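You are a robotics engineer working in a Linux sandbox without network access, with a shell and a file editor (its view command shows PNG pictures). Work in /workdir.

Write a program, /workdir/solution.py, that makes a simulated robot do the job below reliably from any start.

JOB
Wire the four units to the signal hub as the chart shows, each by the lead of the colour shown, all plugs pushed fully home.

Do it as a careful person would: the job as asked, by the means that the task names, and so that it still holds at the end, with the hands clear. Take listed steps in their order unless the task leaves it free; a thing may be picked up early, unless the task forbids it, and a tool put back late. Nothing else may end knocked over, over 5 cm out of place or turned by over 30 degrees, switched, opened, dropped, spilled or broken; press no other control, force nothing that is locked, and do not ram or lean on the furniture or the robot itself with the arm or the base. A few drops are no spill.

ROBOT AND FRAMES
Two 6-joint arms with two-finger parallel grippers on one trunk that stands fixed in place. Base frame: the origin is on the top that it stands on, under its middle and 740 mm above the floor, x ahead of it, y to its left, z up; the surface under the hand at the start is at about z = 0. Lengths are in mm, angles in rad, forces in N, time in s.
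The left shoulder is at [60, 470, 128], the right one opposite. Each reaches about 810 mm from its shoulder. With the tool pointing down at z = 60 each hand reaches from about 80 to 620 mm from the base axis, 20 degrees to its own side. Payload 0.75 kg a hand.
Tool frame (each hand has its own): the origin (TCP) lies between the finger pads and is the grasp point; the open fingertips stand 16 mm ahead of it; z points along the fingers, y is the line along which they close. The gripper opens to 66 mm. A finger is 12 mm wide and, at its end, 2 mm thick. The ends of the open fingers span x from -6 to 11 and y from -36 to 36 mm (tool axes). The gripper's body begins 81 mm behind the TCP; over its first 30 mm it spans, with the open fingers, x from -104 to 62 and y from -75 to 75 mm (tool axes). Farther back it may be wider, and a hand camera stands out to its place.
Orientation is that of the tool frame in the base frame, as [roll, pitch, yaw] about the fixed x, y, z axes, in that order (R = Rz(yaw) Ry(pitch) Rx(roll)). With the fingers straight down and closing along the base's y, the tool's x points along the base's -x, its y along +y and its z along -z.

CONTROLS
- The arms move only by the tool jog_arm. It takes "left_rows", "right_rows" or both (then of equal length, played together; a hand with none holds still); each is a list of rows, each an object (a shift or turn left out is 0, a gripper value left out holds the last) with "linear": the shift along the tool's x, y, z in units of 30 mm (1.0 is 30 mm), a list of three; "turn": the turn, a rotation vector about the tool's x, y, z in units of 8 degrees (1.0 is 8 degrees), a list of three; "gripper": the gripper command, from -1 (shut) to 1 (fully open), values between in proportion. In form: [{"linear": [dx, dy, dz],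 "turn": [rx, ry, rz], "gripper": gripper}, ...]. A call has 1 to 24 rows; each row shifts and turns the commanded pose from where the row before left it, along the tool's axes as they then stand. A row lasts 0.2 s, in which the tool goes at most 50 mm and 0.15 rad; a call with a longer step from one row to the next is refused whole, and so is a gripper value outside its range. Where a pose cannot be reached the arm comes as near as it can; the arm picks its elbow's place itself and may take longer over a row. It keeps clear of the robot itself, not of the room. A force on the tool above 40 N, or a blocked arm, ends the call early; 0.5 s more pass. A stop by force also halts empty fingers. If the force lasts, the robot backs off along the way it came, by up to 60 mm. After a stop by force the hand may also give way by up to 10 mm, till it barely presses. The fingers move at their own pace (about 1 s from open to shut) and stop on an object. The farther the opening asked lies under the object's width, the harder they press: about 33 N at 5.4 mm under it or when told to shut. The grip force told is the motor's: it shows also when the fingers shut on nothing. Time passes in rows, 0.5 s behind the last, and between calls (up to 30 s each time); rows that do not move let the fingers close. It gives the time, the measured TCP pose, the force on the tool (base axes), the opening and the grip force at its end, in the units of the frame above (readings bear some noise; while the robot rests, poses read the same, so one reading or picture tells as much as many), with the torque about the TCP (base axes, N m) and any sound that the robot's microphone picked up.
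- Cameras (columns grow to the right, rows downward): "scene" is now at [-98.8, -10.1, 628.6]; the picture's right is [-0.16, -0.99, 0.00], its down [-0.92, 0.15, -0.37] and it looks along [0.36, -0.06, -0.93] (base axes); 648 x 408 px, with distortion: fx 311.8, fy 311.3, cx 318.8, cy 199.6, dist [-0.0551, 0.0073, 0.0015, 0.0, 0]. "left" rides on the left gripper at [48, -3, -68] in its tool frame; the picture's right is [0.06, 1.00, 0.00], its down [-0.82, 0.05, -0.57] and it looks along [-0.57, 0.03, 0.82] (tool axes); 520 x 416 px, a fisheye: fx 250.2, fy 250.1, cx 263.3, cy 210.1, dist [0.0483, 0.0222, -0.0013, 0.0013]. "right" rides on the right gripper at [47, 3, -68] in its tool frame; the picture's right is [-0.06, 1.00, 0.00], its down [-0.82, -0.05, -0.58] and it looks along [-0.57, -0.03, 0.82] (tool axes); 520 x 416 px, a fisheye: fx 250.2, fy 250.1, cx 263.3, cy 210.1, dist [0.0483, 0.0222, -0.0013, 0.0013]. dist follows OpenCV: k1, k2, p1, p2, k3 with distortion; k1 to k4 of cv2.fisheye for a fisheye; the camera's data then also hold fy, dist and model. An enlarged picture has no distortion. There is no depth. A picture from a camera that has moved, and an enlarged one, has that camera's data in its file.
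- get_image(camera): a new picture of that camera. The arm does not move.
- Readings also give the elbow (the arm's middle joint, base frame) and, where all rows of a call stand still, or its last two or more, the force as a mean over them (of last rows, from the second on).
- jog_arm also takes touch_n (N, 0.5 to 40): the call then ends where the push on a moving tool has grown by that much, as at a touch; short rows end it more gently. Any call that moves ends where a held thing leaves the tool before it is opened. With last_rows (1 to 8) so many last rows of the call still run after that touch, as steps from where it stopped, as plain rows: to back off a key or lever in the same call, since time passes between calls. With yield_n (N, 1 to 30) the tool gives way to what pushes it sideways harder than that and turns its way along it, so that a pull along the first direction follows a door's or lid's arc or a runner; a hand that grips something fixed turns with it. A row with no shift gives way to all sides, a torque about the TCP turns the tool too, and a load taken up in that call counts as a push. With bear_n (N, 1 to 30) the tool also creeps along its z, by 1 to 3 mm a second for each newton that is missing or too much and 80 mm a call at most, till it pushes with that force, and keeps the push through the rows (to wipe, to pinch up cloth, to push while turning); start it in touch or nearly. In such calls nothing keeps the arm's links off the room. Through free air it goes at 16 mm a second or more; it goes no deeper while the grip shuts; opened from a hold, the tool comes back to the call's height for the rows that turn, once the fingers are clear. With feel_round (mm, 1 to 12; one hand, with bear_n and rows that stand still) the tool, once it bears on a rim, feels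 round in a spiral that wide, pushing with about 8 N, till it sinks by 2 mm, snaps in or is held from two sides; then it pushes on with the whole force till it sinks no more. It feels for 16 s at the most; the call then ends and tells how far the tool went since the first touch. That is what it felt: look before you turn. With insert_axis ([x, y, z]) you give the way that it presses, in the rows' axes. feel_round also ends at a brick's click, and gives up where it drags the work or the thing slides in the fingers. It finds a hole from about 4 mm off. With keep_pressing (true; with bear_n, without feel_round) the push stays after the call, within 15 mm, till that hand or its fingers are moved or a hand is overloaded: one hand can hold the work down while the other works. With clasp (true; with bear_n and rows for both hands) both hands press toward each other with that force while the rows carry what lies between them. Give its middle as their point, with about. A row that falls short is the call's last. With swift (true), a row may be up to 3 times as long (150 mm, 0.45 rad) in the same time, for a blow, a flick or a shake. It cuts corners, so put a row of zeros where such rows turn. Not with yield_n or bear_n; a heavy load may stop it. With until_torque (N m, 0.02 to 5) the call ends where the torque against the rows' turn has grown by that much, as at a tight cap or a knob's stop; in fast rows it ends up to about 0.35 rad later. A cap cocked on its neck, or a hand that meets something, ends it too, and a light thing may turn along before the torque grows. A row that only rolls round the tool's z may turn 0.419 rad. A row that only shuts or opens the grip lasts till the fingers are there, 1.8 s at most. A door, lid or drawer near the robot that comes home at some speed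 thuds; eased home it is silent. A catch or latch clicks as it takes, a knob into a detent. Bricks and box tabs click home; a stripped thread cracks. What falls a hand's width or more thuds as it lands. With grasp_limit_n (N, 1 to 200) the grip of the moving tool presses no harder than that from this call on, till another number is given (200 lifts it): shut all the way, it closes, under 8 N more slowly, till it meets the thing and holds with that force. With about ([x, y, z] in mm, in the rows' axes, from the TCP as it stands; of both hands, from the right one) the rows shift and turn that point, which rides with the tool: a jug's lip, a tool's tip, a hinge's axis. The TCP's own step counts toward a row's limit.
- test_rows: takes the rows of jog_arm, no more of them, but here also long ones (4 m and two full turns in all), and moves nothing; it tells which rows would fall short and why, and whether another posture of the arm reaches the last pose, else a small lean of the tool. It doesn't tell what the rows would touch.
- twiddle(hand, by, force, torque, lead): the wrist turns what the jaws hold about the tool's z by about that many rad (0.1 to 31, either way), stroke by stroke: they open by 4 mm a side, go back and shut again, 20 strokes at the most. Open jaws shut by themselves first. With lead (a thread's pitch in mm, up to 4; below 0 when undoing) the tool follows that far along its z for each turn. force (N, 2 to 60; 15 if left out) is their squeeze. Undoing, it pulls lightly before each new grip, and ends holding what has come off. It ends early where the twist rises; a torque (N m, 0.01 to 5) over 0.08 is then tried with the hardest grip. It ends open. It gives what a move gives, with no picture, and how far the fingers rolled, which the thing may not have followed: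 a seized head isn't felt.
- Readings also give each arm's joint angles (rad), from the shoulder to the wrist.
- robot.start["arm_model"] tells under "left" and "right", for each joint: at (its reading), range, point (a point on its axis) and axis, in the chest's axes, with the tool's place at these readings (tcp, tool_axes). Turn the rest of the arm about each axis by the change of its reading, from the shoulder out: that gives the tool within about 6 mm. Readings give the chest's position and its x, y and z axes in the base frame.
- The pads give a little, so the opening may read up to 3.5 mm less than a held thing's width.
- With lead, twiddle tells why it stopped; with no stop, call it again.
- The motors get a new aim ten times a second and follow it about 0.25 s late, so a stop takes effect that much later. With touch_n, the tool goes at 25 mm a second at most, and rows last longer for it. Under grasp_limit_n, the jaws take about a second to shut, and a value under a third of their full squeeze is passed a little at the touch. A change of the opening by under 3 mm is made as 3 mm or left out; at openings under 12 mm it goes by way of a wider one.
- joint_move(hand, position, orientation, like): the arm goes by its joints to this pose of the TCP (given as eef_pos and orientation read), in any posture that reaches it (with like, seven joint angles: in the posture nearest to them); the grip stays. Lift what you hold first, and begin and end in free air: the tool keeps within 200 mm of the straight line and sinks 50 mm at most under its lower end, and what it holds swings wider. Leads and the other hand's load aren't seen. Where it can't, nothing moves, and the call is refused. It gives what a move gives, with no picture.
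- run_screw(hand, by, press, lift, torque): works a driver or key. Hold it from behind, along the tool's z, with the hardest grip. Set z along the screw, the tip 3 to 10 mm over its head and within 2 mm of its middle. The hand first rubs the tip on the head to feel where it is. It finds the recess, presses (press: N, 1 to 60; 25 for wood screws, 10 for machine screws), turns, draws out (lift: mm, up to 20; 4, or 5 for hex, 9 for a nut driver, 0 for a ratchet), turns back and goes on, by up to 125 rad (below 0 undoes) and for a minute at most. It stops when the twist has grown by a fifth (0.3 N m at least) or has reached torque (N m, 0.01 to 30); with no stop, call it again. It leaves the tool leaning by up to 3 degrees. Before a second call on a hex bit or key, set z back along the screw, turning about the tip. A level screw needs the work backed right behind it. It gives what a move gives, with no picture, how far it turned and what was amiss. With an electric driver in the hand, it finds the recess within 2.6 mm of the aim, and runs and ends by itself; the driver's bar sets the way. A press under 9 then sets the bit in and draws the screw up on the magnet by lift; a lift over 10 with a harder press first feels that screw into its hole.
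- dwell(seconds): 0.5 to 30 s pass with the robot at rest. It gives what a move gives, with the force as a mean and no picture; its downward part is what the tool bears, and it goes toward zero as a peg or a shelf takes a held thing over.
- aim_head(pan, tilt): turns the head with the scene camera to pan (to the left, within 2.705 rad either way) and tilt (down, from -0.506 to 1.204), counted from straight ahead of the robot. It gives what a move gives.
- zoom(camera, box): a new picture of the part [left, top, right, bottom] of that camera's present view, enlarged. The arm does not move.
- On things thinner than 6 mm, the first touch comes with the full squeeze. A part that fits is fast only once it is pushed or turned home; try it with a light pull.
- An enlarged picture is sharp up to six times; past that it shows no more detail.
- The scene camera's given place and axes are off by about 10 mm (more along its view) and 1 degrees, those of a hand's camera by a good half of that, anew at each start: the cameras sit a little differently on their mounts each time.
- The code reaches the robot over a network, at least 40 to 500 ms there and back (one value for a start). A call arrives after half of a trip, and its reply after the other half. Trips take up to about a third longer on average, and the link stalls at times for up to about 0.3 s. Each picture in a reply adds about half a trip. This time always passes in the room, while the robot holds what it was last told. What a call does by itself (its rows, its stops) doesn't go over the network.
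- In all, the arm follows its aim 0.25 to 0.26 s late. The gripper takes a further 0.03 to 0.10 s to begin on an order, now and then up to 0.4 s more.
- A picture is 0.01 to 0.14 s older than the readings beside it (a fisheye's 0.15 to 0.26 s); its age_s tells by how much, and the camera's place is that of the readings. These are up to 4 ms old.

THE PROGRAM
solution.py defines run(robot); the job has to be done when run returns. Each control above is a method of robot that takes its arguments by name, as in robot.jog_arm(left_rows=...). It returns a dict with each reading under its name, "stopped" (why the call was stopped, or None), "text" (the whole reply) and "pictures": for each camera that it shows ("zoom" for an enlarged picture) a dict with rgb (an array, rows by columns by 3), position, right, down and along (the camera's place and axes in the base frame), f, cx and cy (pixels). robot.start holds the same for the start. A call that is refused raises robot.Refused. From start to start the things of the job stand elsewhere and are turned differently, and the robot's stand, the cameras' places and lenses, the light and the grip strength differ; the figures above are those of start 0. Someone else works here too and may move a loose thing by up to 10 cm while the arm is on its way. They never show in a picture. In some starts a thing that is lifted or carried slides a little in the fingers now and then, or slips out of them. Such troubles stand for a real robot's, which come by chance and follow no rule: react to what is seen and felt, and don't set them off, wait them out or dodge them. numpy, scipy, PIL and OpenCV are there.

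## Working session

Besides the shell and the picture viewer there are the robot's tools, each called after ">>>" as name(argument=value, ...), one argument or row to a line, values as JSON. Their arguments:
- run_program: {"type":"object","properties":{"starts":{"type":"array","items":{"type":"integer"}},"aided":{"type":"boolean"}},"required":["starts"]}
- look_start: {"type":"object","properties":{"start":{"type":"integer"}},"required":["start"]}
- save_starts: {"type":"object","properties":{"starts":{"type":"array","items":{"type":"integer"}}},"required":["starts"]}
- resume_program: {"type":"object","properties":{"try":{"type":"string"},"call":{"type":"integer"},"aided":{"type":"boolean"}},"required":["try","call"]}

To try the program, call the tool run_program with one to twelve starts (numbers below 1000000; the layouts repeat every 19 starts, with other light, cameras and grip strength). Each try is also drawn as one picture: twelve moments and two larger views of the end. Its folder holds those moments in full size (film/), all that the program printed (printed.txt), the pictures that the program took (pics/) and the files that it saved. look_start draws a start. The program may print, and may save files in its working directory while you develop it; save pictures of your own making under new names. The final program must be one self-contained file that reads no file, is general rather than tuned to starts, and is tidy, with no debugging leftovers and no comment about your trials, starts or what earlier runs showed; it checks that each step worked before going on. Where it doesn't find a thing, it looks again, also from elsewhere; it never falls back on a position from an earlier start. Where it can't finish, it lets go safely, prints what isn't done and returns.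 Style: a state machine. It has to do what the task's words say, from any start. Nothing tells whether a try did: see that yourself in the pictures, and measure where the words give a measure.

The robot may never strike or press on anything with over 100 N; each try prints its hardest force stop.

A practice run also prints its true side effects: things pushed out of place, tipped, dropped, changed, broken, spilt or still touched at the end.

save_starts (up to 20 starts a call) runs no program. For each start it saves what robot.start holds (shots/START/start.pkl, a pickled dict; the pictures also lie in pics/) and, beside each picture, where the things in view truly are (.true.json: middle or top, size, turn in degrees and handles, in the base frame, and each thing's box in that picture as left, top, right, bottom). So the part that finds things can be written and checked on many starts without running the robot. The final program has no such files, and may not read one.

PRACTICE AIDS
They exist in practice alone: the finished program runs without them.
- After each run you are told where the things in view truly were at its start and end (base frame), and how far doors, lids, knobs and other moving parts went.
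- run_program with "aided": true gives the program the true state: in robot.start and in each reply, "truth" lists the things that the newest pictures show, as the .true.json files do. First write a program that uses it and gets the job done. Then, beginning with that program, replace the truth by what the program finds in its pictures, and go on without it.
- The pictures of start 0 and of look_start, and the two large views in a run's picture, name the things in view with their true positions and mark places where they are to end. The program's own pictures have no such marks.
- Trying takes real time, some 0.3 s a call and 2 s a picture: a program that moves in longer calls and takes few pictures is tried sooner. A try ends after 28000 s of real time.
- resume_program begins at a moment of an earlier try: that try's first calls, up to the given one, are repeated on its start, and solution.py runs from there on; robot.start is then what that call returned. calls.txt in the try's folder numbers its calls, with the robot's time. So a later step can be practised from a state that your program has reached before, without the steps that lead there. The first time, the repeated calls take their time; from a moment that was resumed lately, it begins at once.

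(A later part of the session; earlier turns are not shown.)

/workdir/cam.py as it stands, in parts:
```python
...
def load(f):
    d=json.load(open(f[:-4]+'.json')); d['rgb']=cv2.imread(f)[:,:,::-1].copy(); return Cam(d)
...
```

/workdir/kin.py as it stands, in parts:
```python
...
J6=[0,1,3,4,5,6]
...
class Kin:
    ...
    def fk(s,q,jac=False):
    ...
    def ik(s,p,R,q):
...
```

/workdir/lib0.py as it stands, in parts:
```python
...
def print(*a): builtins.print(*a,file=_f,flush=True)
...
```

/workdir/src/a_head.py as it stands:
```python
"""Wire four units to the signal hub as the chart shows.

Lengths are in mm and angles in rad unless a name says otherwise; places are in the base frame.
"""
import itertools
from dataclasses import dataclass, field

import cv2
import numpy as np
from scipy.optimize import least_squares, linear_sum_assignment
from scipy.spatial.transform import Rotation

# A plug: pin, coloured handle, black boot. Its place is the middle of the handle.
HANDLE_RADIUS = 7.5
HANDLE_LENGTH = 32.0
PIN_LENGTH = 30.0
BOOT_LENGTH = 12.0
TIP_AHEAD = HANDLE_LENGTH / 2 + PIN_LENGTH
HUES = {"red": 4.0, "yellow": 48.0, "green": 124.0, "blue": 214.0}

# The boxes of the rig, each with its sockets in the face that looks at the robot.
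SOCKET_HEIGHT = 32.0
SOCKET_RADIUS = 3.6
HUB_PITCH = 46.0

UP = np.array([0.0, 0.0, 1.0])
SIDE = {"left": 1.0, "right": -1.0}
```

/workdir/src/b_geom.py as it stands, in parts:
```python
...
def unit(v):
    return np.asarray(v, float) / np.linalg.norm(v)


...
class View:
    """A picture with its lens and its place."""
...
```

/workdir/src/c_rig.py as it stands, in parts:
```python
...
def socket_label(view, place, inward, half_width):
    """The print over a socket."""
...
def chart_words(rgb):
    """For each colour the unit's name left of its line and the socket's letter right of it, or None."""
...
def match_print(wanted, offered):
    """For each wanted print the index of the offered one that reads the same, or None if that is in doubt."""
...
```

```bash
cd /workdir; cat lib0.py kin.py exp_lib.py
```

```text
import numpy as np, cv2, pickle, time, builtins
_f=open('out.txt','w')
def print(*a): builtins.print(*a,file=_f,flush=True)
from scipy.spatial.transform import Rotation as Rot

def pose(r, h):
    return np.array(r[h+'_eef_pos'], float), Rot.from_euler('xyz', r[h+'_orientation']).as_matrix()

def rows_to(p0, R0, p1, R1, step=40., turn=0.13, grip=None, n=None):
    rv = Rot.from_matrix(R0.T @ R1).as_rotvec()
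    if n is None:
        n = max(1, int(np.ceil(max(np.linalg.norm(p1-p0)/step, np.linalg.norm(rv)/turn))))
    rows = []
    for i in range(n):
        R = R0 @ Rot.from_rotvec(rv*i/n).as_matrix()
        row = dict(linear=(R.T @ (p1-p0)/n/30).tolist(), turn=(rv/n/np.radians(8)).tolist())
        if grip is not None: row['gripper'] = grip
        rows.append(row)
    return rows
DOWN = np.diag([-1., 1, -1])
def Rz(a): return Rot.from_euler('z', a, degrees=True).as_matrix()
def Ry(a): return Rot.from_euler('y', a, degrees=True).as_matrix()
def Rx(a): return Rot.from_euler('x', a, degrees=True).as_matrix()

class Bot:
    def __init__(s, robot):
        s.robot = robot; s.r = robot.start; s.log = []
        s.cmd = {h: pose(s.r, h) for h in ('left', 'right')}
    def note(s, tag, h=None):
        r = s.r
        s.log.append((tag, {k: v for k, v in r.items() if k not in ('pictures',)}, dict(s.cmd)))
        if h:
            p, R = pose(r, h); pc, Rc = s.cmd[h]
            print(tag, 't', r['time'], 'p', p, 'err', (p-pc).round(1), np.degrees(Rot.from_matrix(R@Rc.T).as_rotvec()).round(1), 'F', r.get(h+'_mean force', r[h+'_wrist_force']), 'w', r[h+'_width'], r[h+'_grasp_force'], r['stopped'] or '')
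    def go(s, h, p, R=None, grip=None, step=30., still=0, tag='go', **kw):
        p = np.array(p, float)
        if R is None: R = s.cmd[h][1]
        rows = rows_to(*s.cmd[h], p, R, step=step, grip=grip) + [{}]*still
        while rows:
            s.r = s.robot.jog_arm(**{h+'_rows': rows[:24]}, **kw); rows = rows[24:]
        s.cmd[h] = (p, R)
        s.note(tag, h)
    def pic(s, cam, box=None):
        r = s.robot.get_image(camera=cam) if box is None else s.robot.zoom(camera=cam, box=box)
        s.log.append(('pic', r, {k: v for k, v in s.r.items() if k != 'pictures'}))
        return list(r['pictures'].values())[0]
    def save(s):
        pickle.dump(s.log, open('log.pkl', 'wb'))
import numpy as np
from scipy.spatial.transform import Rotation as Rot
J6=[0,1,3,4,5,6]
def rodr(a,t):
    K=np.array([[0,-a[2],a[1]],[a[2],0,-a[0]],[-a[1],a[0],0]])
    return np.eye(3)+np.sin(t)*K+(1-np.cos(t))*K@K
class Kin:
    def __init__(s,start,h):
        m=start['arm_model'][h]; o=np.array([0,0,128.])
        s.q0=np.array(m['at'])[J6]; s.pt=np.array(m['point'])[J6]+o; s.ax=np.array(m['axis'])[J6]
        s.ax/=np.linalg.norm(s.ax,axis=1)[:,None]
        s.p0=np.array(m['tcp'])+o; s.R0=Rot.from_matrix(np.array(m['tool_axes']).T).as_matrix()
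        s.rng=np.array(m['range'])[J6]
    def fk(s,q,jac=False):
        R=np.eye(3); t=np.zeros(3); A=[];P=[]
        for i in range(6):
            A.append(R@s.ax[i]); P.append(R@s.pt[i]+t)
            Ri=rodr(s.ax[i],q[i]-s.q0[i]); t=t+R@(s.pt[i]-Ri@s.pt[i]); R=R@Ri
        p=R@s.p0+t; R=R@s.R0
        if not jac: return p,R
        A=np.array(A);P=np.array(P)
        return p,R,np.vstack([np.cross(A,p-P).T,A.T]),P
    def ik(s,p,R,q):
        q=np.array(q,float)
        for _ in range(40):
            p1,R1,J,_=s.fk(q,True)
            e=np.r_[p-p1,Rot.from_matrix(R@R1.T).as_rotvec()]
            d=np.linalg.solve(J,e); m=np.abs(d).max()
            q+=d*min(1,0.3/(m+1e-12))
            if m<1e-7: break
        return q
import numpy as np, cv2, pickle
from scipy.optimize import least_squares
class Cam:
    def __init__(s, d):
        s.d=d; s.rgb=d.get('rgb'); s.f=d['f']; s.fy=d.get('fy',d['f']); s.c=np.array([d['cx'],d['cy']])
        s.model=d.get('model'); s.k=np.array(d.get('dist',[0]*5),float)
        s.p=np.array(d['position'],float); s.R=Rot.from_matrix(np.c_[d['right'],d['down'],d['along']]).as_matrix()
        s.K=np.array([[s.f,0,s.c[0]],[0,s.fy,s.c[1]],[0,0,1]])
    def rays(s, uv):
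        uv=np.asarray(uv,float).reshape(-1,1,2)
        if s.model=='fisheye': n=cv2.fisheye.undistortPoints(uv,s.K,s.k)
        else: n=cv2.undistortPoints(uv,s.K,s.k)
        n=np.c_[n.reshape(-1,2),np.ones(len(uv))]
        return n/np.linalg.norm(n,axis=1)[:,None]
    def px(s, X):
        X=np.asarray(X,float).reshape(-1,3)
        if s.model=='fisheye':
            r=np.hypot(X[:,0],X[:,1])+1e-9; t=np.arctan2(r,X[:,2]); t2=t*t
            d=t*(1+t2*(s.k[0]+t2*(s.k[1]+t2*(s.k[2]+t2*s.k[3]))))
            n=X[:,:2]*(d/r)[:,None]
        else:
            n=X[:,:2]/X[:,2:]; r2=(n*n).sum(1); x,y=n.T; k=s.k
            q=1+r2*(k[0]+r2*(k[1]+r2*k[4]))
            n=np.c_[x*q+2*k[2]*x*y+k[3]*(r2+2*x*x), y*q+k[2]*(r2+2*y*y)+2*k[3]*x*y]
        return n*[s.f,s.fy]+s.c
    def proj(s, X): return s.px((np.asarray(X,float).reshape(-1,3)-s.p)@s.R)
    def onz(s, uv, z):
        d=s.rays(uv)@s.R.T
        return s.p+d*((z-s.p[2])/d[:,2])[:,None]
HUE={'red':2,'yellow':24,'green':62,'blue':107}
def colour_mask(rgb, colour):
    im=cv2.GaussianBlur(rgb.astype(np.float32),(0,0),0.8)
    mx=im.max(2); mn=im.min(2); ch=mx-mn
    hsv=cv2.cvtColor(im,cv2.COLOR_RGB2HSV)
    dh=np.abs((hsv[...,0]/2-HUE[colour]+90)%180-90)
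    core=(dh<14)&(hsv[...,1]>0.55)&(ch>18)
    return core,ch,im
def edges(rgb,colour,seed):
    core,ch,im=colour_mask(rgb,colour)
    k=cv2.getStructuringElement(cv2.MORPH_ELLIPSE,(7,7))
    loc=cv2.dilate(ch*core,k)
    m=((ch>0.5*loc)&(loc>0)).astype(np.uint8)
    n,lab=cv2.connectedComponents(m)
    m=(lab==lab[seed[1],seed[0]]).astype(np.uint8)
    c=max(cv2.findContours(m,cv2.RETR_EXTERNAL,cv2.CHAIN_APPROX_NONE)[0],key=len)[:,0].astype(float)
    t=np.roll(c,-3,0)-np.roll(c,3,0); nrm=np.c_[-t[:,1],t[:,0]]; nrm/=np.linalg.norm(nrm,axis=1)[:,None]+1e-9
    o=np.clip((c+nrm*4).round().astype(int),0,[m.shape[1]-1,m.shape[0]-1])
    return c+0.5*nrm, nrm, im[o[:,1],o[:,0]].mean(1), m
def hull(cam,c,a,L=32,r=7.5,fil=1.0):
    u=np.cross(a,[0.3,0.1,1]);u/=np.linalg.norm(u);v=np.cross(a,u)
    t=np.linspace(0,2*np.pi,48,endpoint=False); ring=np.outer(np.cos(t),u)+np.outer(np.sin(t),v)
    P=np.vstack([c+a*s*(L/2-e)+ring*(r-g) for s in(-1,1) for e,g in((0,fil),(.3*fil,.3*fil),(fil,0))])
    q=cam.proj(P); i=cv2.convexHull(q.astype(np.float32),returnPoints=False)[:,0]
    return q[i]
def sd(h,pts):
    e=np.roll(h,-1,0)-h; n=np.c_[e[:,1],-e[:,0]]; n/=np.linalg.norm(n,axis=1)[:,None]
    return (pts@n.T-(n*h).sum(1)).max(1)
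def axis(yaw,pit): return np.array([np.cos(yaw)*np.cos(pit),np.sin(yaw)*np.cos(pit),np.sin(pit)])
def fit(cam,pts,c0,yaw,L=32,r=7.5,fil=1.):
    f=lambda x: sd(hull(cam,x[:3],axis(*x[3:5]),L,r,fil),pts)
    s=least_squares(f,[*c0,yaw,0],loss='soft_l1',f_scale=0.5,x_scale=[1,1,1,.05,.05])
    return s.x,np.abs(s.fun).mean()
np.set_printoptions(precision=1, suppress=True, linewidth=170)
def tips(cam, p, R, w):
    g=cv2.GaussianBlur(cam.rgb.astype(np.float32).mean(2),(0,0),0.7)
    m=(g<0.45*np.percentile(g,75)).astype(np.uint8)
    n,lab=cv2.connectedComponents(m)
    out=[]
    for s in(-1,1):
        q=cam.proj(p+R@[3,s*(w/2+12),-15])[0].round().astype(int)
        e=cam.proj(p+R@[6,s*w/2,16])[0]
        ys,xs=np.nonzero(m); k=np.hypot(xs-e[0],ys-e[1])<0.16*cam.f
        xs,ys=xs[k],ys[k]; i=np.argmax(-s*xs*0.7-ys)
        out.append([xs[i]-s*.5,ys[i]-.5])
    d=cam.rays(out)@cam.R.T@R
    A=np.zeros((3,3));bb=np.zeros(3)
    for s,di in zip((-1,1),d):
        P=np.eye(3)-np.outer(di,di); A+=P; bb+=P@[6,s*w/2,16]
    return np.linalg.solve(A,bb), R.T@(cam.p-p), out
class Bot2(Bot):
    def __init__(s,robot,start=None):
        super().__init__(robot); st=start or robot.start
        s.K={h:Kin(st,h) for h in('left','right')}; s.off={'left':np.zeros(3),'right':np.zeros(3)}
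    def q(s,h): return s.K[h].ik(*pose(s.r,h),np.array(s.r[h+'_joint angles'])[J6])
    def settle(s,h,p,R,tol=0.7,n=8):
        K=s.K[h]; p=np.array(p,float)
        for i in range(n):
            pm,Rm=pose(s.r,h); q=s.q(h)
            if np.linalg.norm(pm-p)<tol and Rot.from_matrix(Rm@R.T).magnitude()<0.012: break
            qt=K.ik(p,R,q); qc=K.ik(*s.cmd[h],q); e=qt-q; lag=qc-q
            reach=np.hypot(p[0]-60,abs(p[1]-(470 if h=='left' else -470)))
            if e[1]>0.002: lag[1]=max(lag[1],0.008)
            if e[1]<-0.002: lag[1]=min(lag[1],-0.008-0.013*np.clip((reach-330)/200,0,1.3))
            pc,Rc=K.fk(qt+lag)
            s.r=s.robot.jog_arm(**{h+'_rows':rows_to(*s.cmd[h],pc,Rc,step=20)}); s.cmd[h]=(pc,Rc)
        pm,Rm=pose(s.r,h); print('settle',i,pm,pm-p)
    def look(s,h,box=None):
        s.r=s.robot.dwell(seconds=0.5)
        c=Cam(s.pic(h,box)); c.p=c.p+pose(s.r,h)[1]@s.off[h]; return c
def find_plug(cam,colour,c0,yaw):
    core,ch,im=colour_mask(cam.rgb,colour)
    dt=cv2.distanceTransform(core.astype(np.uint8),cv2.DIST_L2,3)
    e=cam.proj(c0)[0]; rad=7.5*cam.f/np.linalg.norm(c0-cam.p)
    ys,xs=np.nonzero(dt>0.6*rad); i=np.argmin(np.hypot(xs-e[0],ys-e[1]))
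    p,n,o,m=edges(cam.rgb,colour,(xs[i],ys[i]))
    ok=(o>24)&(p.min(1)>3)&(p[:,0]<m.shape[1]-4)&(p[:,1]<m.shape[0]-4)
    d=cam.rays(p.mean(0))[0]@cam.R.T
    return fit(cam,p[ok],cam.p+d*np.linalg.norm(c0-cam.p),yaw,fil=0.5)
def find_hole(cam, X):
    g=cv2.GaussianBlur(cam.rgb.astype(np.float32).mean(2),(0,0),1)
    e=cam.proj(X)[0]; rad=3.5*cam.f/np.linalg.norm(X-cam.p); k=int(rad*3)|1
    bg=cv2.morphologyEx(g,cv2.MORPH_CLOSE,np.ones((k,k)))
    best=None
    for c in cv2.findContours((g<0.45*bg).astype(np.uint8),cv2.RETR_EXTERNAL,cv2.CHAIN_APPROX_NONE)[0]:
        if len(c)<12: continue
        (u,v),(w,h),an=cv2.fitEllipse(c)
        if 0.6<max(w,h)/2/rad<1.5 and min(w,h)/max(w,h)>0.6 and abs(cv2.contourArea(c)/(np.pi*w*h/4)-1)<0.04:
            d=np.hypot(u-e[0],v-e[1])
            if best is None or d<best[0]: best=(d,u,v,w+1,h+1)
    return best
def tri(cams, uvs):
    A=np.zeros((3,3)); b=np.zeros(3)
    for c,uv in zip(cams,uvs):
        d=c.rays(uv)[0]@c.R.T; P=np.eye(3)-np.outer(d,d); A+=P; b+=P@c.p
    return np.linalg.solve(A,b)
```

```bash
cd /workdir; cat t2.py t3.py; sed -n '/^def run/,$p' solution.py; cat mont.py
```

```text
import pickle,sys
exec(''.join(open('src/'+f).read() for f in('a_head.py','b_geom.py','c_rig.py')))
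from kin import Kin,J6
from lib0 import pose
from builtins import print
np.set_printoptions(precision=1,suppress=True,linewidth=170)
OFF=np.array([335,205,69,23,-23,-69,-205,-335.])
def assoc(v,S):
    sp=dark_spots(v.rgb,3.0,26)
    if len(sp)<2: return []
    rays=v.rays([s[0] for s in sp]); D=S-v.p; rng=np.linalg.norm(D,axis=1); D=D/rng[:,None]
    size=np.array([s[1] for s in sp])[:,None]/(7.3*250/rng)[None]
    okm=(rays@D.T>np.cos(np.radians(13)))&(size>0.7)&(size<1.5)
    best=(0,0,[])
    P=np.argwhere(okm)
    for (a,i),(b,j) in itertools.combinations(P,2):
        if a==b or i==j: continue
        R,_=Rotation.align_vectors(D[[i,j]],rays[[a,b]]); 
        if R.magnitude()>0.25: continue
        ang=np.degrees(np.arccos(np.clip(R.apply(rays)@D.T,-1,1))); ang[~okm]=99
        m=[(ang[:,k].argmin(),k) for k in range(8) if ang[:,k].min()<2.0]
        sc=sum(1-ang[x]/4 for x in m)-R.magnitude()*3
        if sc>best[0]: best=(sc,0,m)
    return [(sp[a][0],k) for a,k in best[2]]
data={}
for s in(1,2,14,15):
    log=pickle.load(open(f'runs/013_start{s}/log.pkl','rb')); st=pickle.load(open(f'shots/{s}/start.pkl','rb'))
    hub,un=[e for e in log if e[0]=='rig'][0][1:]; o=hub.mean(0); print(s,o,np.degrees(yaw_of(un[0]-un[-1]))-90,np.linalg.norm(un[0]-un[-1]))
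    S=o+np.outer(OFF,[0,1,0])
    for h in('left','right'):
        K=Kin(st,h); obs=[]
        for e in log:
            if e[0]=='pic' and h in e[1]['pictures']:
                v=View(e[1]['pictures'][h]); m=assoc(v,S)
                p,R=pose(e[2],h); q=K.ik(p,R,np.array(e[2][h+'_joint angles'])[J6])
                obs.append((e[1]['pictures'][h],p,R,q,m))
        print(h,[len(x[4]) for x in obs]); data[s,h]=(K,o,obs)
pickle.dump(data,open('tmp/cal.pkl','wb'))
import pickle,sys
exec(''.join(open('src/'+f).read() for f in('a_head.py','b_geom.py','c_rig.py')))
from kin import Kin,J6
np.set_printoptions(precision=1,suppress=True,linewidth=170)
data=pickle.load(open('tmp/cal.pkl','rb'))
def grav(K,q):
    p,R,J,P=K.fk(q,True); A=J[3:].T
    pts=[(2,(P[1]+P[2])/2,0.8),(3,(P[2]+P[4])/2,1.0),(6,P[4]*.45+p*.55,1.1)]
    return np.array([sum(A[j]@np.cross((c-P[j])/1e3,[0,0,-9.81*m]) for n,c,m in pts if j<n) for j in range(6)])
def fit(s,mode):
    def res(x,rep=False):
        OFF=np.array([x[3],x[4],69,23,-23,-69,-x[4],-x[3]]); S=np.array([x[0],x[1],x[5]])+np.outer(OFF,direction(np.pi/2+x[2]))
        out=[(x[:2]-data[s,'left'][1][:2])/15,[x[2]/0.02,(x[5]-32)/3]]
        for k,h in enumerate(('left','right')):
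            y=x[6+18*k:24+18*k]; K,o,obs=data[s,h]
            for pic,p,R,q,m in obs:
                if len(m)<3: continue
                v=View(pic); t=R.T@(v.p-p); C=R.T@v.R
                p1,R1=K.fk(q+y[:6]+y[12:]*grav(K,q))
                v.p=p1+R1@(t+y[6:9]); v.R=R1@from_rotvec(y[9:12])@C
                r=(v.project(S[[i for _,i in m]])-[u for u,_ in m]); out.append(r.ravel()/0.5)
                if rep: rep.append((h,np.sqrt((r**2).mean()),np.degrees(rotvec(R1@R.T)),p1-p))
            out+=[y[:6]/0.04,y[6:9]/4,y[9:12]/0.008,y[12:]/(0.02 if mode else 1e-6)]
        return np.concatenate(out)
    x=np.r_[data[s,'left'][1][:2],0,335,205,32,np.zeros(36)]
    r=least_squares(res,x,loss='soft_l1',x_scale='jac',max_nfev=30); rep=[0]; res(r.x,rep); x=r.x
    print(s,mode,'rig',x[:2],np.degrees(x[2]).round(2),x[3:6],'rms',np.median([a[1] for a in rep[1:]]).round(2))
    for k in(0,1):
        y=x[6+18*k:24+18*k]; print('   dq',y[:6]*1e3,'t',y[6:9],'r',y[9:12]*1e3,'sag',y[12:]*1e3)
    if mode and s==1:
        for a in rep[1:]: print('     ',a[0],round(a[1],2),a[2],a[3])
for s in(1,2,14,15):
    for mode in(0,1): fit(s,mode)
def run(robot):
    b = Bot2(robot)
    for h,s in(('left',1),('right',-1)): b.go(h,[250,s*430,280],DOWN)
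    b.r=robot.aim_head(pan=0,tilt=0.98); b.r=robot.dwell(seconds=.5)
    c=View(b.pic('scene')); C=[]
    for y in(-300,0,300):
        C+=socket_candidates(View(b.pic('scene',c.box([[x,y+d,32] for x in(260,500) for d in(-180,180)]))))
    for y in(-300,0,300):
        b.pic('scene',c.box([[x,y+d,0] for x in(20,300) for d in(-180,180)]))
    hub,un=pick_sockets(C); o=hub.mean(0); print(hub,un)
    for P in list(un)+[hub[:2].mean(0),hub[2:].mean(0)]:
        b.pic('scene',c.box([P+[0,d,z] for d in(-50,50) for z in(-10,35)]))
    b.pic('scene',c.box([o+[x,d,z] for d in(-290,290) for x,z in((90,10),(190,230))]))
    b.log.append(('rig',hub,un))
    T=Ry(-22)@DOWN
    for h,s in(('left',1),('right',-1)):
        b.go(h,[o[0]-200,s*330,200],Ry(15)@DOWN,still=3); b.pic(h,[150,100,380,230])
        for y in(335,205,70,-40):
            for dx,z,yw,t in((150,110,0,30),(60,50,0,22),(110,70,-25*s,22)):
                b.go(h,o*[1,1,0]+[-dx,s*y,z],Rz(yw)@Ry(-t)@DOWN,still=3); b.pic(h)
        for x,y,yw in((120,100,-60),(120,200,-90),(170,150,-90),(200,60,-110),(150,250,40)):
            b.go(h,o*[1,1,0]+[-x,s*y,90],Rz(yw*s)@T,still=3); b.pic(h)
        b.go(h,[250,s*430,280],DOWN)
    b.save()
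import sys,cv2,numpy as np,glob,os
def mont(files,out,cols=2,scale=1.0):
    ims=[]
    for f in files:
        im=cv2.imread(f)
        if scale!=1: im=cv2.resize(im,None,fx=scale,fy=scale,interpolation=cv2.INTER_AREA)
        cv2.putText(im,os.path.basename(f)[:-4],(5,18),0,0.55,(0,255,255),1)
        ims.append(im)
    h=max(i.shape[0] for i in ims); w=max(i.shape[1] for i in ims)
    rows=(len(ims)+cols-1)//cols
    M=np.zeros((rows*h,cols*w,3),np.uint8)
    for k,im in enumerate(ims):
        M[k//cols*h:k//cols*h+im.shape[0],k%cols*w:k%cols*w+im.shape[1]]=im
    cv2.imwrite(out,M)
if __name__=='__main__':
    mont(sys.argv[4:],sys.argv[1],int(sys.argv[2]),float(sys.argv[3]))
```

View /workdir/start0/pics/000_scene.png

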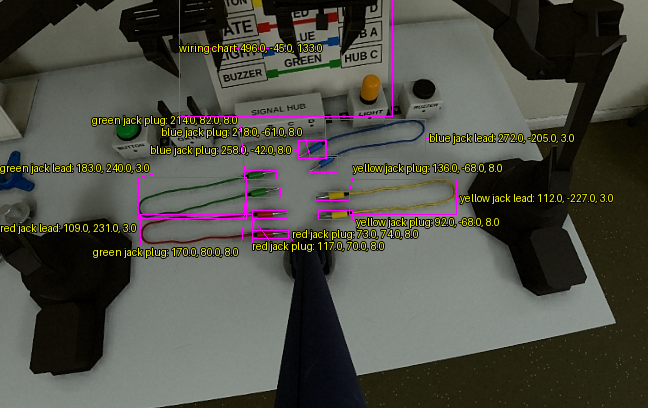

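```bash
cd /workdir; python3 -c "
import pickle,json
s=pickle.load(open('shots/0/start.pkl','rb'))
print(s.keys())
import numpy as np
np.set_printoptions(precision=3,suppress=True,linewidth=150)
for k,v in s['arm_model']['left'].items(): print(k,np.array(v).tolist())
"; ls shots/0 shots/0/pics; python3 -c "
import json
t=json.load(open('/workdir/shots/0/pics/000_scene.true.json'))
print(json.dumps(t)[:3000])"
```

```text
dict_keys(['stopped', 'text', 'time', 'left_eef_pos', 'left_orientation', 'left_wrist_force', 'left_moment', 'left_width', 'left_grasp_force', 'left_joint angles', 'left_elbow', 'right_eef_pos', 'right_orientation', 'right_wrist_force', 'right_moment', 'right_width', 'right_grasp_force', 'right_joint angles', 'right_elbow', 'chest position', 'chest axes', 'head pan, tilt', 'pictures', 'arm_model'])
at [0.89483, 0.2241, 0.0, 1.25611, 0.00227, 1.67726, 0.8875]
range [[-3.05433, 3.05433], [-1.81514, 1.22173], [0.0, 0.0], [0.03491, 3.10669], [-3.05433, 3.05433], [-1.8326, 2.19911], [-3.05433, 3.05433]]
point [[60.0, 470.0, -48.0], [60.0, 470.0, 0.0], [60.0, 470.0, 0.0], [138.0, 372.7, 279.3], [262.6, 217.3, 297.4], [325.0, 139.6, 306.4], [323.7, 140.8, 201.7]]
axis [[0.0, 0.0, -1.0], [0.7801, 0.6256, 0.0], [0.0, 0.0, 0.0], [0.7801, 0.6256, 0.0], [-0.623, 0.7769, -0.0904], [0.7803, 0.6254, -0.0022], [0.0117, -0.011, 0.9999]]
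slides [False, False, False, False, False, False, False]
tcp [322.7, 141.8, 106.7]
tool_axes [[-0.9999, 0.0067, 0.011], [0.0068, 0.9999, 0.0109], [-0.0109, 0.011, -0.9999]]
shots/0:
pics
start.pkl

shots/0/pics:
000_left.json
000_left.png
000_left.true.json
000_right.json
000_right.png
000_right.true.json
000_scene.json
000_scene.png
000_scene.true.json
{"time_s": 0.0, "things": [{"name": "yellow jack lead", "centre": [112.0, -227.0, 3.0], "corners": [[97.0, -334.0, 2.0], [129.0, -335.0, 2.0], [136.0, -103.0, 7.0], [92.0, -103.0, 7.0]], "top_z": 8.0, "box": [349, 179, 456, 214]}, {"name": "yellow jack plug", "centre": [92.0, -68.0, 8.0], "size": [15.0, 15.0, 74.0], "yaw": 9.0, "tilt": 90, "foot_top_z": [0.0, 15.0], "box": [318, 210, 352, 219]}, {"name": "yellow jack plug", "centre": [136.0, -68.0, 8.0], "size": [15.0, 15.0, 74.0], "yaw": 4.0, "tilt": 90, "foot_top_z": [0.0, 15.0], "box": [315, 191, 349, 200]}, {"name": "red jack lead", "centre": [109.0, 231.0, 3.0], "corners": [[120.0, 105.0, 7.0], [134.0, 339.0, 2.0], [103.0, 343.0, 2.0], [76.0, 109.0, 7.0]], "top_z": 8.0, "box": [140, 214, 252, 245]}, {"name": "red jack plug", "centre": [73.0, 74.0, 8.0], "size": [15.0, 15.0, 74.0], "yaw": 171.0, "tilt": 90, "foot_top_z": [0.0, 15.0], "box": [252, 230, 288, 238]}, {"name": "red jack plug", "centre": [117.0, 70.0, 8.0], "size": [15.0, 15.0, 74.0], "yaw": -1.0, "tilt": 90, "foot_top_z": [0.0, 15.0], "box": [252, 210, 287, 218]}, {"name": "blue jack lead", "centre": [272.0, -205.0, 3.0], "corners": [[266.0, -312.0, 2.0], [297.0, -310.0, 2.0], [272.0, -74.0, 7.0], [233.0, -93.0, 7.0]], "top_z": 8.0, "box": [325, 119, 425, 157]}, {"name": "blue jack plug", "centre": [218.0, -61.0, 8.0], "size": [15.0, 15.0, 74.0], "yaw": -158.0, "tilt": 90, "foot_top_z": [0.0, 15.0], "box":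 [309, 155, 337, 172]}, {"name": "blue jack plug", "centre": [258.0, -42.0, 8.0], "size": [15.0, 15.0, 74.0], "yaw": 175.0, "tilt": 90, "foot_top_z": [0.0, 15.0], "box": [298, 140, 326, 158]}, {"name": "green jack lead", "centre": [183.0, 240.0, 3.0], "corners": [[168.0, 115.0, 7.0], [212.0, 117.0, 7.0], [192.0, 351.0, 2.0], [158.0, 346.0, 2.0]], "top_z": 8.0, "box": [138, 177, 246, 218]}, {"name": "green jack plug", "centre": [170.0, 80.0, 8.0], "size": [15.0, 15.0, 74.0], "yaw": 171.0, "tilt": 90, "foot_top_z": [0.0, 15.0], "box": [245, 187, 280, 197]}, {"name": "green jack plug", "centre": [214.0, 82.0, 8.0], "size": [15.0, 15.0, 74.0], "yaw": 6.0, "tilt": 90, "foot_top_z": [0.0, 15.0], "box": [244, 170, 276, 179]}, {"name": "wiring chart", "centre": [496.0, -45.0, 133.0], "size": [420.0, 193.0, 265.0], "yaw": -87.0, "tilt": 0, "foot_top_z": [0.0, 265.0], "box": [179, -20, 392, 116]}]}
```

```bash
cd /workdir; ls runs/008_start1/pics runs/009_start1/pics runs/010_start1/pics runs/011_start1/pics | grep -v json; cat exp_grasp.py exp_hole.py; sed -n 1,40p runs/011_start1/calls.txt | cut -c1-150
```

```text
runs/008_start1/pics:
000_left.png
000_right.png
000_scene.png
006_zoom.png
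011_zoom.png
015_zoom.png
020_zoom.png
034_zoom.png
038_zoom.png
041_zoom.png
054_zoom.png
055_right.png

runs/009_start1/pics:
000_left.png
000_right.png
000_scene.png
006_zoom.png
011_zoom.png
015_zoom.png
020_zoom.png
034_zoom.png
038_zoom.png
041_zoom.png
045_zoom.png

runs/010_start1/pics:
000_left.png
000_right.png
000_scene.png
006_zoom.png
015_zoom.png
021_zoom.png
025_zoom.png
040_zoom.png
044_zoom.png
047_zoom.png
051_zoom.png
054_zoom.png
057_zoom.png
069_zoom.png
074_zoom.png
080_zoom.png
086_zoom.png
091_zoom.png
097_zoom.png
102_zoom.png
105_zoom.png
107_zoom.png

runs/011_start1/pics:
000_left.png
000_right.png
000_scene.png
006_zoom.png
015_zoom.png
021_zoom.png
025_zoom.png
038_zoom.png
041_zoom.png
045_zoom.png
049_zoom.png
052_zoom.png
055_zoom.png
065_zoom.png
069_zoom.png
072_zoom.png
080_zoom.png
084_zoom.png
087_zoom.png
105_zoom.png
110_zoom.png
113_zoom.png
132_zoom.png
136_zoom.png
139_zoom.png
def run(robot):
    b = Bot2(robot); h='right'
    b.go('left', [280,330,260], DOWN)
    T = Ry(-22) @ DOWN
    b.go(h, [250,-250,200], DOWN)
    b.go(h, [250,-250,200], Ry(20)@DOWN)
    c=b.look(h,[160,100,370,230]); t,t0,px=tips(c,*pose(b.r,h),b.r['right_width']); print('cam',t,t0,px); b.off[h]=t-t0
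    c0=np.array([300,-142,7.5]); yaw=np.pi/2
    for up,back in((45,15),(22,3),(22,3)):
        R=Rz(np.degrees(yaw))@T; a=axis(yaw,0)
        tgt=c0+[0,0,10.5+up]-a*(back+4)
        b.go(h,tgt,R,grip=-1+2*30/66); b.settle(h,tgt,R,1.5)
        c=b.look(h,[153,20,373,240]); x,e=find_plug(c,'blue',c0,yaw); print('plug',x[:3],np.degrees(x[3:]),e)
        c0=x[:3]; yaw=x[3]
    R=Rz(np.degrees(yaw))@T; a=axis(yaw,0); tgt=c0+[0,0,10.5]-a*4
    b.settle(h,tgt+[0,0,8],R); b.settle(h,tgt,R,n=3)
    c=b.look(h,[183,70,343,230]); x,e=find_plug(c,'blue',c0,yaw); print('plug',x[:3],np.degrees(x[3:]),e)
    b.go(h,b.cmd[h][0],grip=-1,still=4)
    def inhand():
        c=b.look(h,[198,100,328,230]); p,R=pose(b.r,h); a=R@T.T@[1,0,0]
        x,e=find_plug(c,'blue',p+R@[0,0,11],np.arctan2(a[1],a[0])); print('held',R.T@(x[:3]-p),np.degrees(np.arcsin(T@R.T@axis(*x[3:])))[1:],e)
    inhand()
    b.go(h,tgt+[0,0,40]); inhand()
    X=np.array([402,-186,30.]); cams=[];uv=[]
    for p in ([310,-186,45],[325,-186,28],[340,-186,42]):
        b.go(h,p,T); c=b.look(h,[203,180,323,300]); hb=find_hole(c,X); cams.append(c); uv.append(hb[1:3])
    X=tri(cams,uv); print('hole',X)
    a=axis(np.radians(1),np.radians(3)); tip=T@[2.5,-.8,11]+46*a
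    extra=lambda: print([l for l in b.r['text'].split('\n') if not l.startswith(('left','right','chest','head ','time'))])
1 1.6 s jog_arm
2 3.1 s jog_arm
3 4.3 s jog_arm
4 5.3 s dwell
5 5.4 s zoom
6 8.8 s jog_arm
7 9.6 s jog_arm
8 10.3 s jog_arm
9 11.1 s jog_arm
10 11.8 s jog_arm
11 12.6 s jog_arm
12 13.7 s dwell
13 13.7 s zoom
14 14.8 s jog_arm
15 15.6 s jog_arm
16 16.3 s jog_arm
17 17.4 s dwell
18 17.4 s zoom
19 18.3 s jog_arm
20 19.1 s jog_arm
21 20.1 s dwell
22 20.2 s zoom
23 21.2 s jog_arm
24 22.0 s jog_arm
25 22.8 s jog_arm
26 23.5 s jog_arm
27 24.3 s jog_arm
28 25.0 s jog_arm
29 25.8 s jog_arm
30 26.6 s jog_arm
31 27.3 s jog_arm
32 28.4 s dwell
33 28.4 s zoom
34 30.5 s jog_arm
35 31.6 s dwell
36 31.6 s zoom
37 32.7 s jog_arm
38 33.8 s dwell
39 33.8 s zoom
40 37.3 s jog_arm
```

```bash
cd /workdir; P=runs/011_start1/pics; python3 mont.py tmp/m.png 3 0.8 $P/015_zoom.png $P/038_zoom.png $P/045_zoom.png $P/049_zoom.png $P/069_zoom.png $P/139_zoom.png
```

```text
(no output)
```

View /workdir/tmp/m.png

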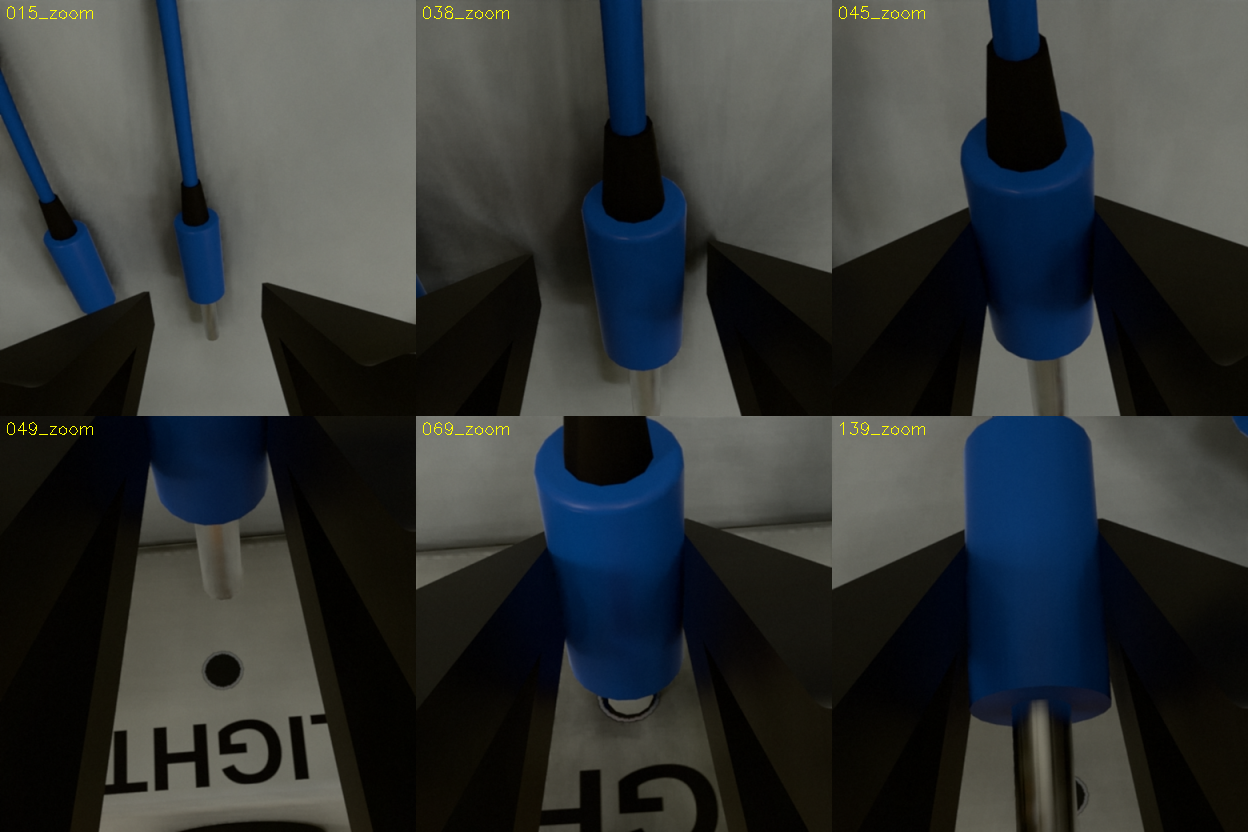

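```bash
cd /workdir; cat > t4.py <<'E'
import pickle,numpy as np,glob
from kin import Kin,J6
from scipy.spatial.transform import Rotation as Rot
np.set_printoptions(precision=1,suppress=True,linewidth=170)
def pose(r, h): return np.array(r[h+'_eef_pos'], float), Rot.from_euler('xyz', r[h+'_orientation']).as_matrix()
for s in(1,2,14,15):
    log=pickle.load(open(f'runs/013_start{s}/log.pkl','rb')); st=pickle.load(open(f'shots/{s}/start.pkl','rb'))
    for h in('left','right'):
        K=Kin(st,h); D=[]; last=None
        for e in log:
            if e[0]!='go': continue
            r,cmd=e[1],e[2]
            q=K.ik(*pose(r,h),np.array(r[h+'_joint angles'])[J6]); qc=K.ik(*cmd[h],q)
            if last is not None and np.abs(q-last).max()>0.02:
                J=K.fk(q,True)[2]; F=np.array(r.get(h+'_mean force',r[h+'_wrist_force']))
                tau=J[:3].T@F/1e3+J[3:].T@np.array(r[h+'_moment'])
                D.append((q-last,qc-q,tau,q))
            last=q
        D=np.array(D)
        k=[-(D[:,1,j]@D[:,2,j])/(D[:,1,j]@D[:,1,j]) for j in range(6)]
        print(s,h,'k',np.array(k),'res',np.array([np.std(D[:,2,j]+k[j]*D[:,1,j])/np.std(D[:,2,j]) for j in range(6)]))
        for sg in(1,-1):
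            print('    lag',sg,np.array([np.mean(D[D[:,0,j]*sg>0.03,1,j]) for j in range(6)])*1e3,'sd',np.array([np.std(D[D[:,0,j]*sg>0.03,1,j]) for j in range(6)])*1e3)
print(np.c_[D[:,0,1]*1e3,D[:,1,1]*1e3,D[:,2,1]*10,D[:,0,2]*1e3,D[:,1,2]*1e3,D[:,2,2]*10,D[:,3,1:3]*100])
E
python3 t4.py
```

```text
1 left k [ -4.7   1.9 207.    0.8 -14.2  -0. ] res [1.  1.  0.6 1.  1.  1. ]
    lag 1 [ 1.9  8.4  3.7 -1.   1.6 -1. ] sd [4.  4.2 3.8 6.  3.1 7.3]
    lag -1 [  1.8  -6.  -10.6   1.9  -0.3   0.8] sd [ 6.  11.8  5.6  2.3  4.   6.4]
1 right k [  2.5  -5.2 225.6  -5.  -10.   -1.1] res [1.  1.  0.6 1.  1.  1. ]
    lag 1 [ 0.6  4.9  6.5  1.7  3.8 -0.2] sd [2.2 4.  7.1 6.  4.3 3.9]
    lag -1 [ 0.6 -7.3 -6.7  1.9 -2.8 -5.9] sd [ 5.3 14.   5.7  3.6  5.7  5.3]
2 left k [-11.8   5.9 206.5  -3.  -13.1  -1.8] res [1.  1.  0.6 1.  1.  1. ]
    lag 1 [4.9 5.8 5.3 4.2 4.6 0.5] sd [4.5 5.8 7.4 5.9 6.3 9.1]
    lag -1 [-2.4 -9.1 -6.8  2.8 -4.  -8.4] sd [ 4.9 12.9  6.4  4.4  5.6  6.2]
2 right k [-20.    0.8 127.6  -7.   -7.6  -0.8] res [1.  1.  0.8 1.  1.  1. ]
    lag 1 [ 0.4 10.8  1.5 -1.   5.8 -1.6] sd [2.8 5.5 6.9 5.7 7.1 5.1]
    lag -1 [ 0.7 -1.5 -9.3  1.3 -2.  -2.1] sd [ 5.9 13.8  8.8  2.2  6.8  5.9]
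14 left k [ -4.7  -7.4 124.6   3.9  38.3  -3.8] res [1.  1.  0.9 1.  1.  0.9]
    lag 1 [-0.1  7.9  2.9  4.   2.  -2.1] sd [2.6 5.8 6.4 5.9 5.8 3.8]
    lag -1 [-1.1 -3.1 -7.5  3.9 -3.6 -6.4] sd [ 6.  15.3 11.1  1.7  7.8  6.3]
14 right k [  7.8 -11.5 226.6   3.2  10.2   0.1] res [1.  0.9 0.6 1.  1.  1. ]
    lag 1 [ 0.9  4.7  7.2  4.9  4.5 -5.6] sd [ 5.   5.9  6.9  5.7  4.9 11.7]
    lag -1 [-0.1 -9.8 -7.5  6.3 -3.4 -5.7] sd [ 5.4 10.3  4.3  3.4  7.9  6.4]
15 left k [ -0.1   6.4 103.9  -6.7  12.8   0.1] res [1.  1.  0.9 1.  1.  1. ]
    lag 1 [ 1.   3.6  6.7  4.5  3.  -5.7] sd [3.8 7.2 9.3 6.3 4.  7.2]
    lag -1 [-2.7 -9.3 -3.1  5.6 -5.3 -7. ] sd [ 5.1 14.2 10.4  2.8  8.2  7.9]
15 right k [-19.4   3.6 123.1  -7.7  13.7   0.1] res [1.  1.  0.9 1.  1.  1. ]
    lag 1 [-0.6  4.5  4.1  0.6  6.4 -2.4] sd [2.6 5.6 8.1 6.6 8.5 6.3]
    lag -1 [-0.8 -6.2 -6.2  4.4 -3.7 -3.4] sd [ 7.7 14.2  9.7  2.9  6.2  7.9]
[[-790.8   -2.7   -1.3  698.1   -4.8  -21.   -52.3  189.2]
 [ 154.5    5.6   -6.1  161.5    0.2  -10.9  -37.4  206.1]
 [-104.8    9.1   -7.2  464.8   -1.6  -11.6  -47.9  252.6]
 [ 389.1   15.4    4.7 -151.2  -15.4   22.7   -9.   237.4]
 [-209.6   -0.3    0.3  127.5   -0.   -21.2  -29.9  250.2]
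 [ 225.     8.1    3.5 -331.3  -16.4   22.3   -7.4  217.1]
 [ 251.8    5.8    3.  -143.    -9.1   24.7   17.7  202.8]
 [-164.2  -13.4    2.9  143.9   13.6  -23.7    1.3  217.1]
 [ 305.6    2.4    2.5 -535.9   -7.5   24.8   31.9  163.6]
 [ 183.9    5.1    5.  -135.1   -3.9   29.3   50.3  150. ]
 [-140.4  -24.1    3.2  185.5   17.5  -29.7   36.2  168.6]
 [ 347.5   -5.5    8.9 -715.4   13.2   31.3   71.    97. ]
 [ 192.2   -2.1   19.2 -196.7    6.2   40.9   90.2   77.4]
 [-199.5  -28.4   -2.2  341.7   16.8  -37.9   70.2  111.6]
 [-515.5  -15.1    2.8  761.9    0.5  -26.4   18.7  187.7]
 [-187.2  -12.6    3.5  241.5    2.3  -24.2   -0.   211.9]
 [   2.1    1.3    6.1  -20.     2.6   24.6    0.2  209.9]
 [ 229.3    5.8    4.4 -308.8   -6.2   25.6   23.1  179. ]
 [-234.     8.9    2.8  311.5   -3.8   19.9   -0.3  210.2]
 [-539.8   16.6    1.  -197.5  -16.7   18.2  -54.3  190.4]]
```

```bash
cd /workdir; cat > t5.py <<'E'
import pickle,sys
exec(''.join(open('src/'+f).read() for f in('a_head.py','b_geom.py','c_rig.py')))
np.set_printoptions(precision=1,suppress=True,linewidth=170)
for run in('013_start1','013_start2','013_start14','013_start15'):
    log=pickle.load(open(f'runs/{run}/log.pkl','rb'))
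    pics=[list(e[1]['pictures'].values())[0] for e in log if e[0]=='pic']
    V=[View(p) for p in pics]
    hub,un=[e for e in log if e[0]=='rig'][0][1:]
    if run=='013_start1':
        for v in V[:15]: print(v.size,v.focal,v.centre,v.R[:,2]*100)
    inward=np.cross(unit(un[0]-un[-1]),UP)
    ul=[socket_label(V[7+i],un[i],inward,40) for i in range(4)]
    hl=[socket_label(V[11+i//2],hub[i],inward,14) for i in range(4)]
    W=chart_words(V[13].rgb)
    print(run,inward,[x is not None for x in ul+hl],W is not None)
    if W:
        cs=list(W)
        for k,off in((0,ul),(1,hl)):
            if all(x is not None for x in off): print((np.array([W[c][k] for c in cs])@np.array(off).T*100).round().astype(int).tolist(),cs,match_print([W[c][k] for c in cs],off))
E
python3 t5.py
```

```text
[648 408] [307.  306.6] [318.8 199.6] [ 55.7   0.1 -83.1]
[648 411] [1179.6 1179.6] [-170.2  260.1] [ 55.7   0.1 -83.1]
[648 411] [1244.4 1244.4] [321.  258.9] [ 55.7   0.1 -83.1]
[648 411] [1180.3 1180.3] [812.5 260. ] [ 55.7   0.1 -83.1]
[648 411] [970.2 970.2] [-150.1  -55.4] [ 55.7   0.1 -83.1]
[648 411] [990.7 990.7] [323.3 -53. ] [ 55.7   0.1 -83.1]
[648 411] [962.2 962.2] [792.8 -51.5] [ 55.7   0.1 -83.1]
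[648 411] [4165.2 4165.2] [2260.   546.2] [ 55.7   0.1 -83.1]
[648 411] [4396.1 4396.1] [1618.   546.5] [ 55.7   0.1 -83.1]
[648 411] [4396.1 4396.1] [-758.5  502.3] [ 55.7   0.1 -83.1]
[648 411] [4196.7 4196.7] [-1419.8   477.7] [ 55.7   0.1 -83.1]
[648 411] [4396.1 4396.1] [708.9 529.8] [ 55.7   0.1 -83.1]
[648 411] [4396.1 4396.1] [162.9 515.1] [ 55.7   0.1 -83.1]
[648 411] [770.3 770.3] [344.4 465.7] [ 55.7   0.1 -83.1]
[520 520] [501.4 501.4] [255.4 363.3] [ 35.3   2.2 -93.5]
013_start1 [ 1. -0.  0.] [True, True, True, True, True, True, True, True] True
[[98, -6, -6, 60], [-9, 99, -1, -11], [-10, 0, 98, 10], [57, -13, 12, 97]] ['yellow', 'red', 'blue', 'green'] [np.int64(0), np.int64(1), np.int64(2), np.int64(3)]
[[-15, 95, 53, 63], [-26, 68, 59, 97], [97, -16, -16, -23], [-24, 57, 98, 55]] ['yellow', 'red', 'blue', 'green'] [np.int64(1), np.int64(3), np.int64(0), np.int64(2)]
013_start2 [ 1.  0. -0.] [True, True, True, True, True, True, True, True] True
[[98, -4, -2, 58], [-8, 98, -1, -9], [-4, 0, 99, 11], [57, -7, 13, 95]] ['yellow', 'red', 'blue', 'green'] [np.int64(0), np.int64(1), np.int64(2), np.int64(3)]
[[-7, 94, 58, 65], [-25, 66, 63, 97], [97, -14, -22, -25], [-23, 57, 97, 59]] ['yellow', 'red', 'blue', 'green'] [np.int64(1), np.int64(3), np.int64(0), np.int64(2)]
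013_start14 [ 1. -0.  0.] [True, True, True, True, True, True, True, True] True
[[97, -8, -2, 57], [-7, 99, 0, -8], [-8, 0, 99, 9], [55, -11, 15, 96]] ['yellow', 'red', 'blue', 'green'] [np.int64(0), np.int64(1), np.int64(2), np.int64(3)]
[[-14, 96, 59, 69], [-27, 66, 52, 97], [97, -11, -12, -21], [-18, 50, 99, 56]] ['yellow', 'red', 'blue', 'green'] [np.int64(1), np.int64(3), np.int64(0), np.int64(2)]
013_start15 [ 1. -0.  0.] [True, True, True, True, True, True, True, True] True
[[99, -6, -2, 57], [-5, 99, 1, -5], [-4, 0, 100, 12], [59, -10, 13, 99]] ['yellow', 'red', 'blue', 'green'] [np.int64(0), np.int64(1), np.int64(2), np.int64(3)]
[[-10, 96, 59, 64], [-25, 66, 62, 94], [99, -16, -19, -30], [-21, 53, 97, 56]] ['yellow', 'red', 'blue', 'green'] [np.int64(1), np.int64(3), np.int64(0), np.int64(2)]
```

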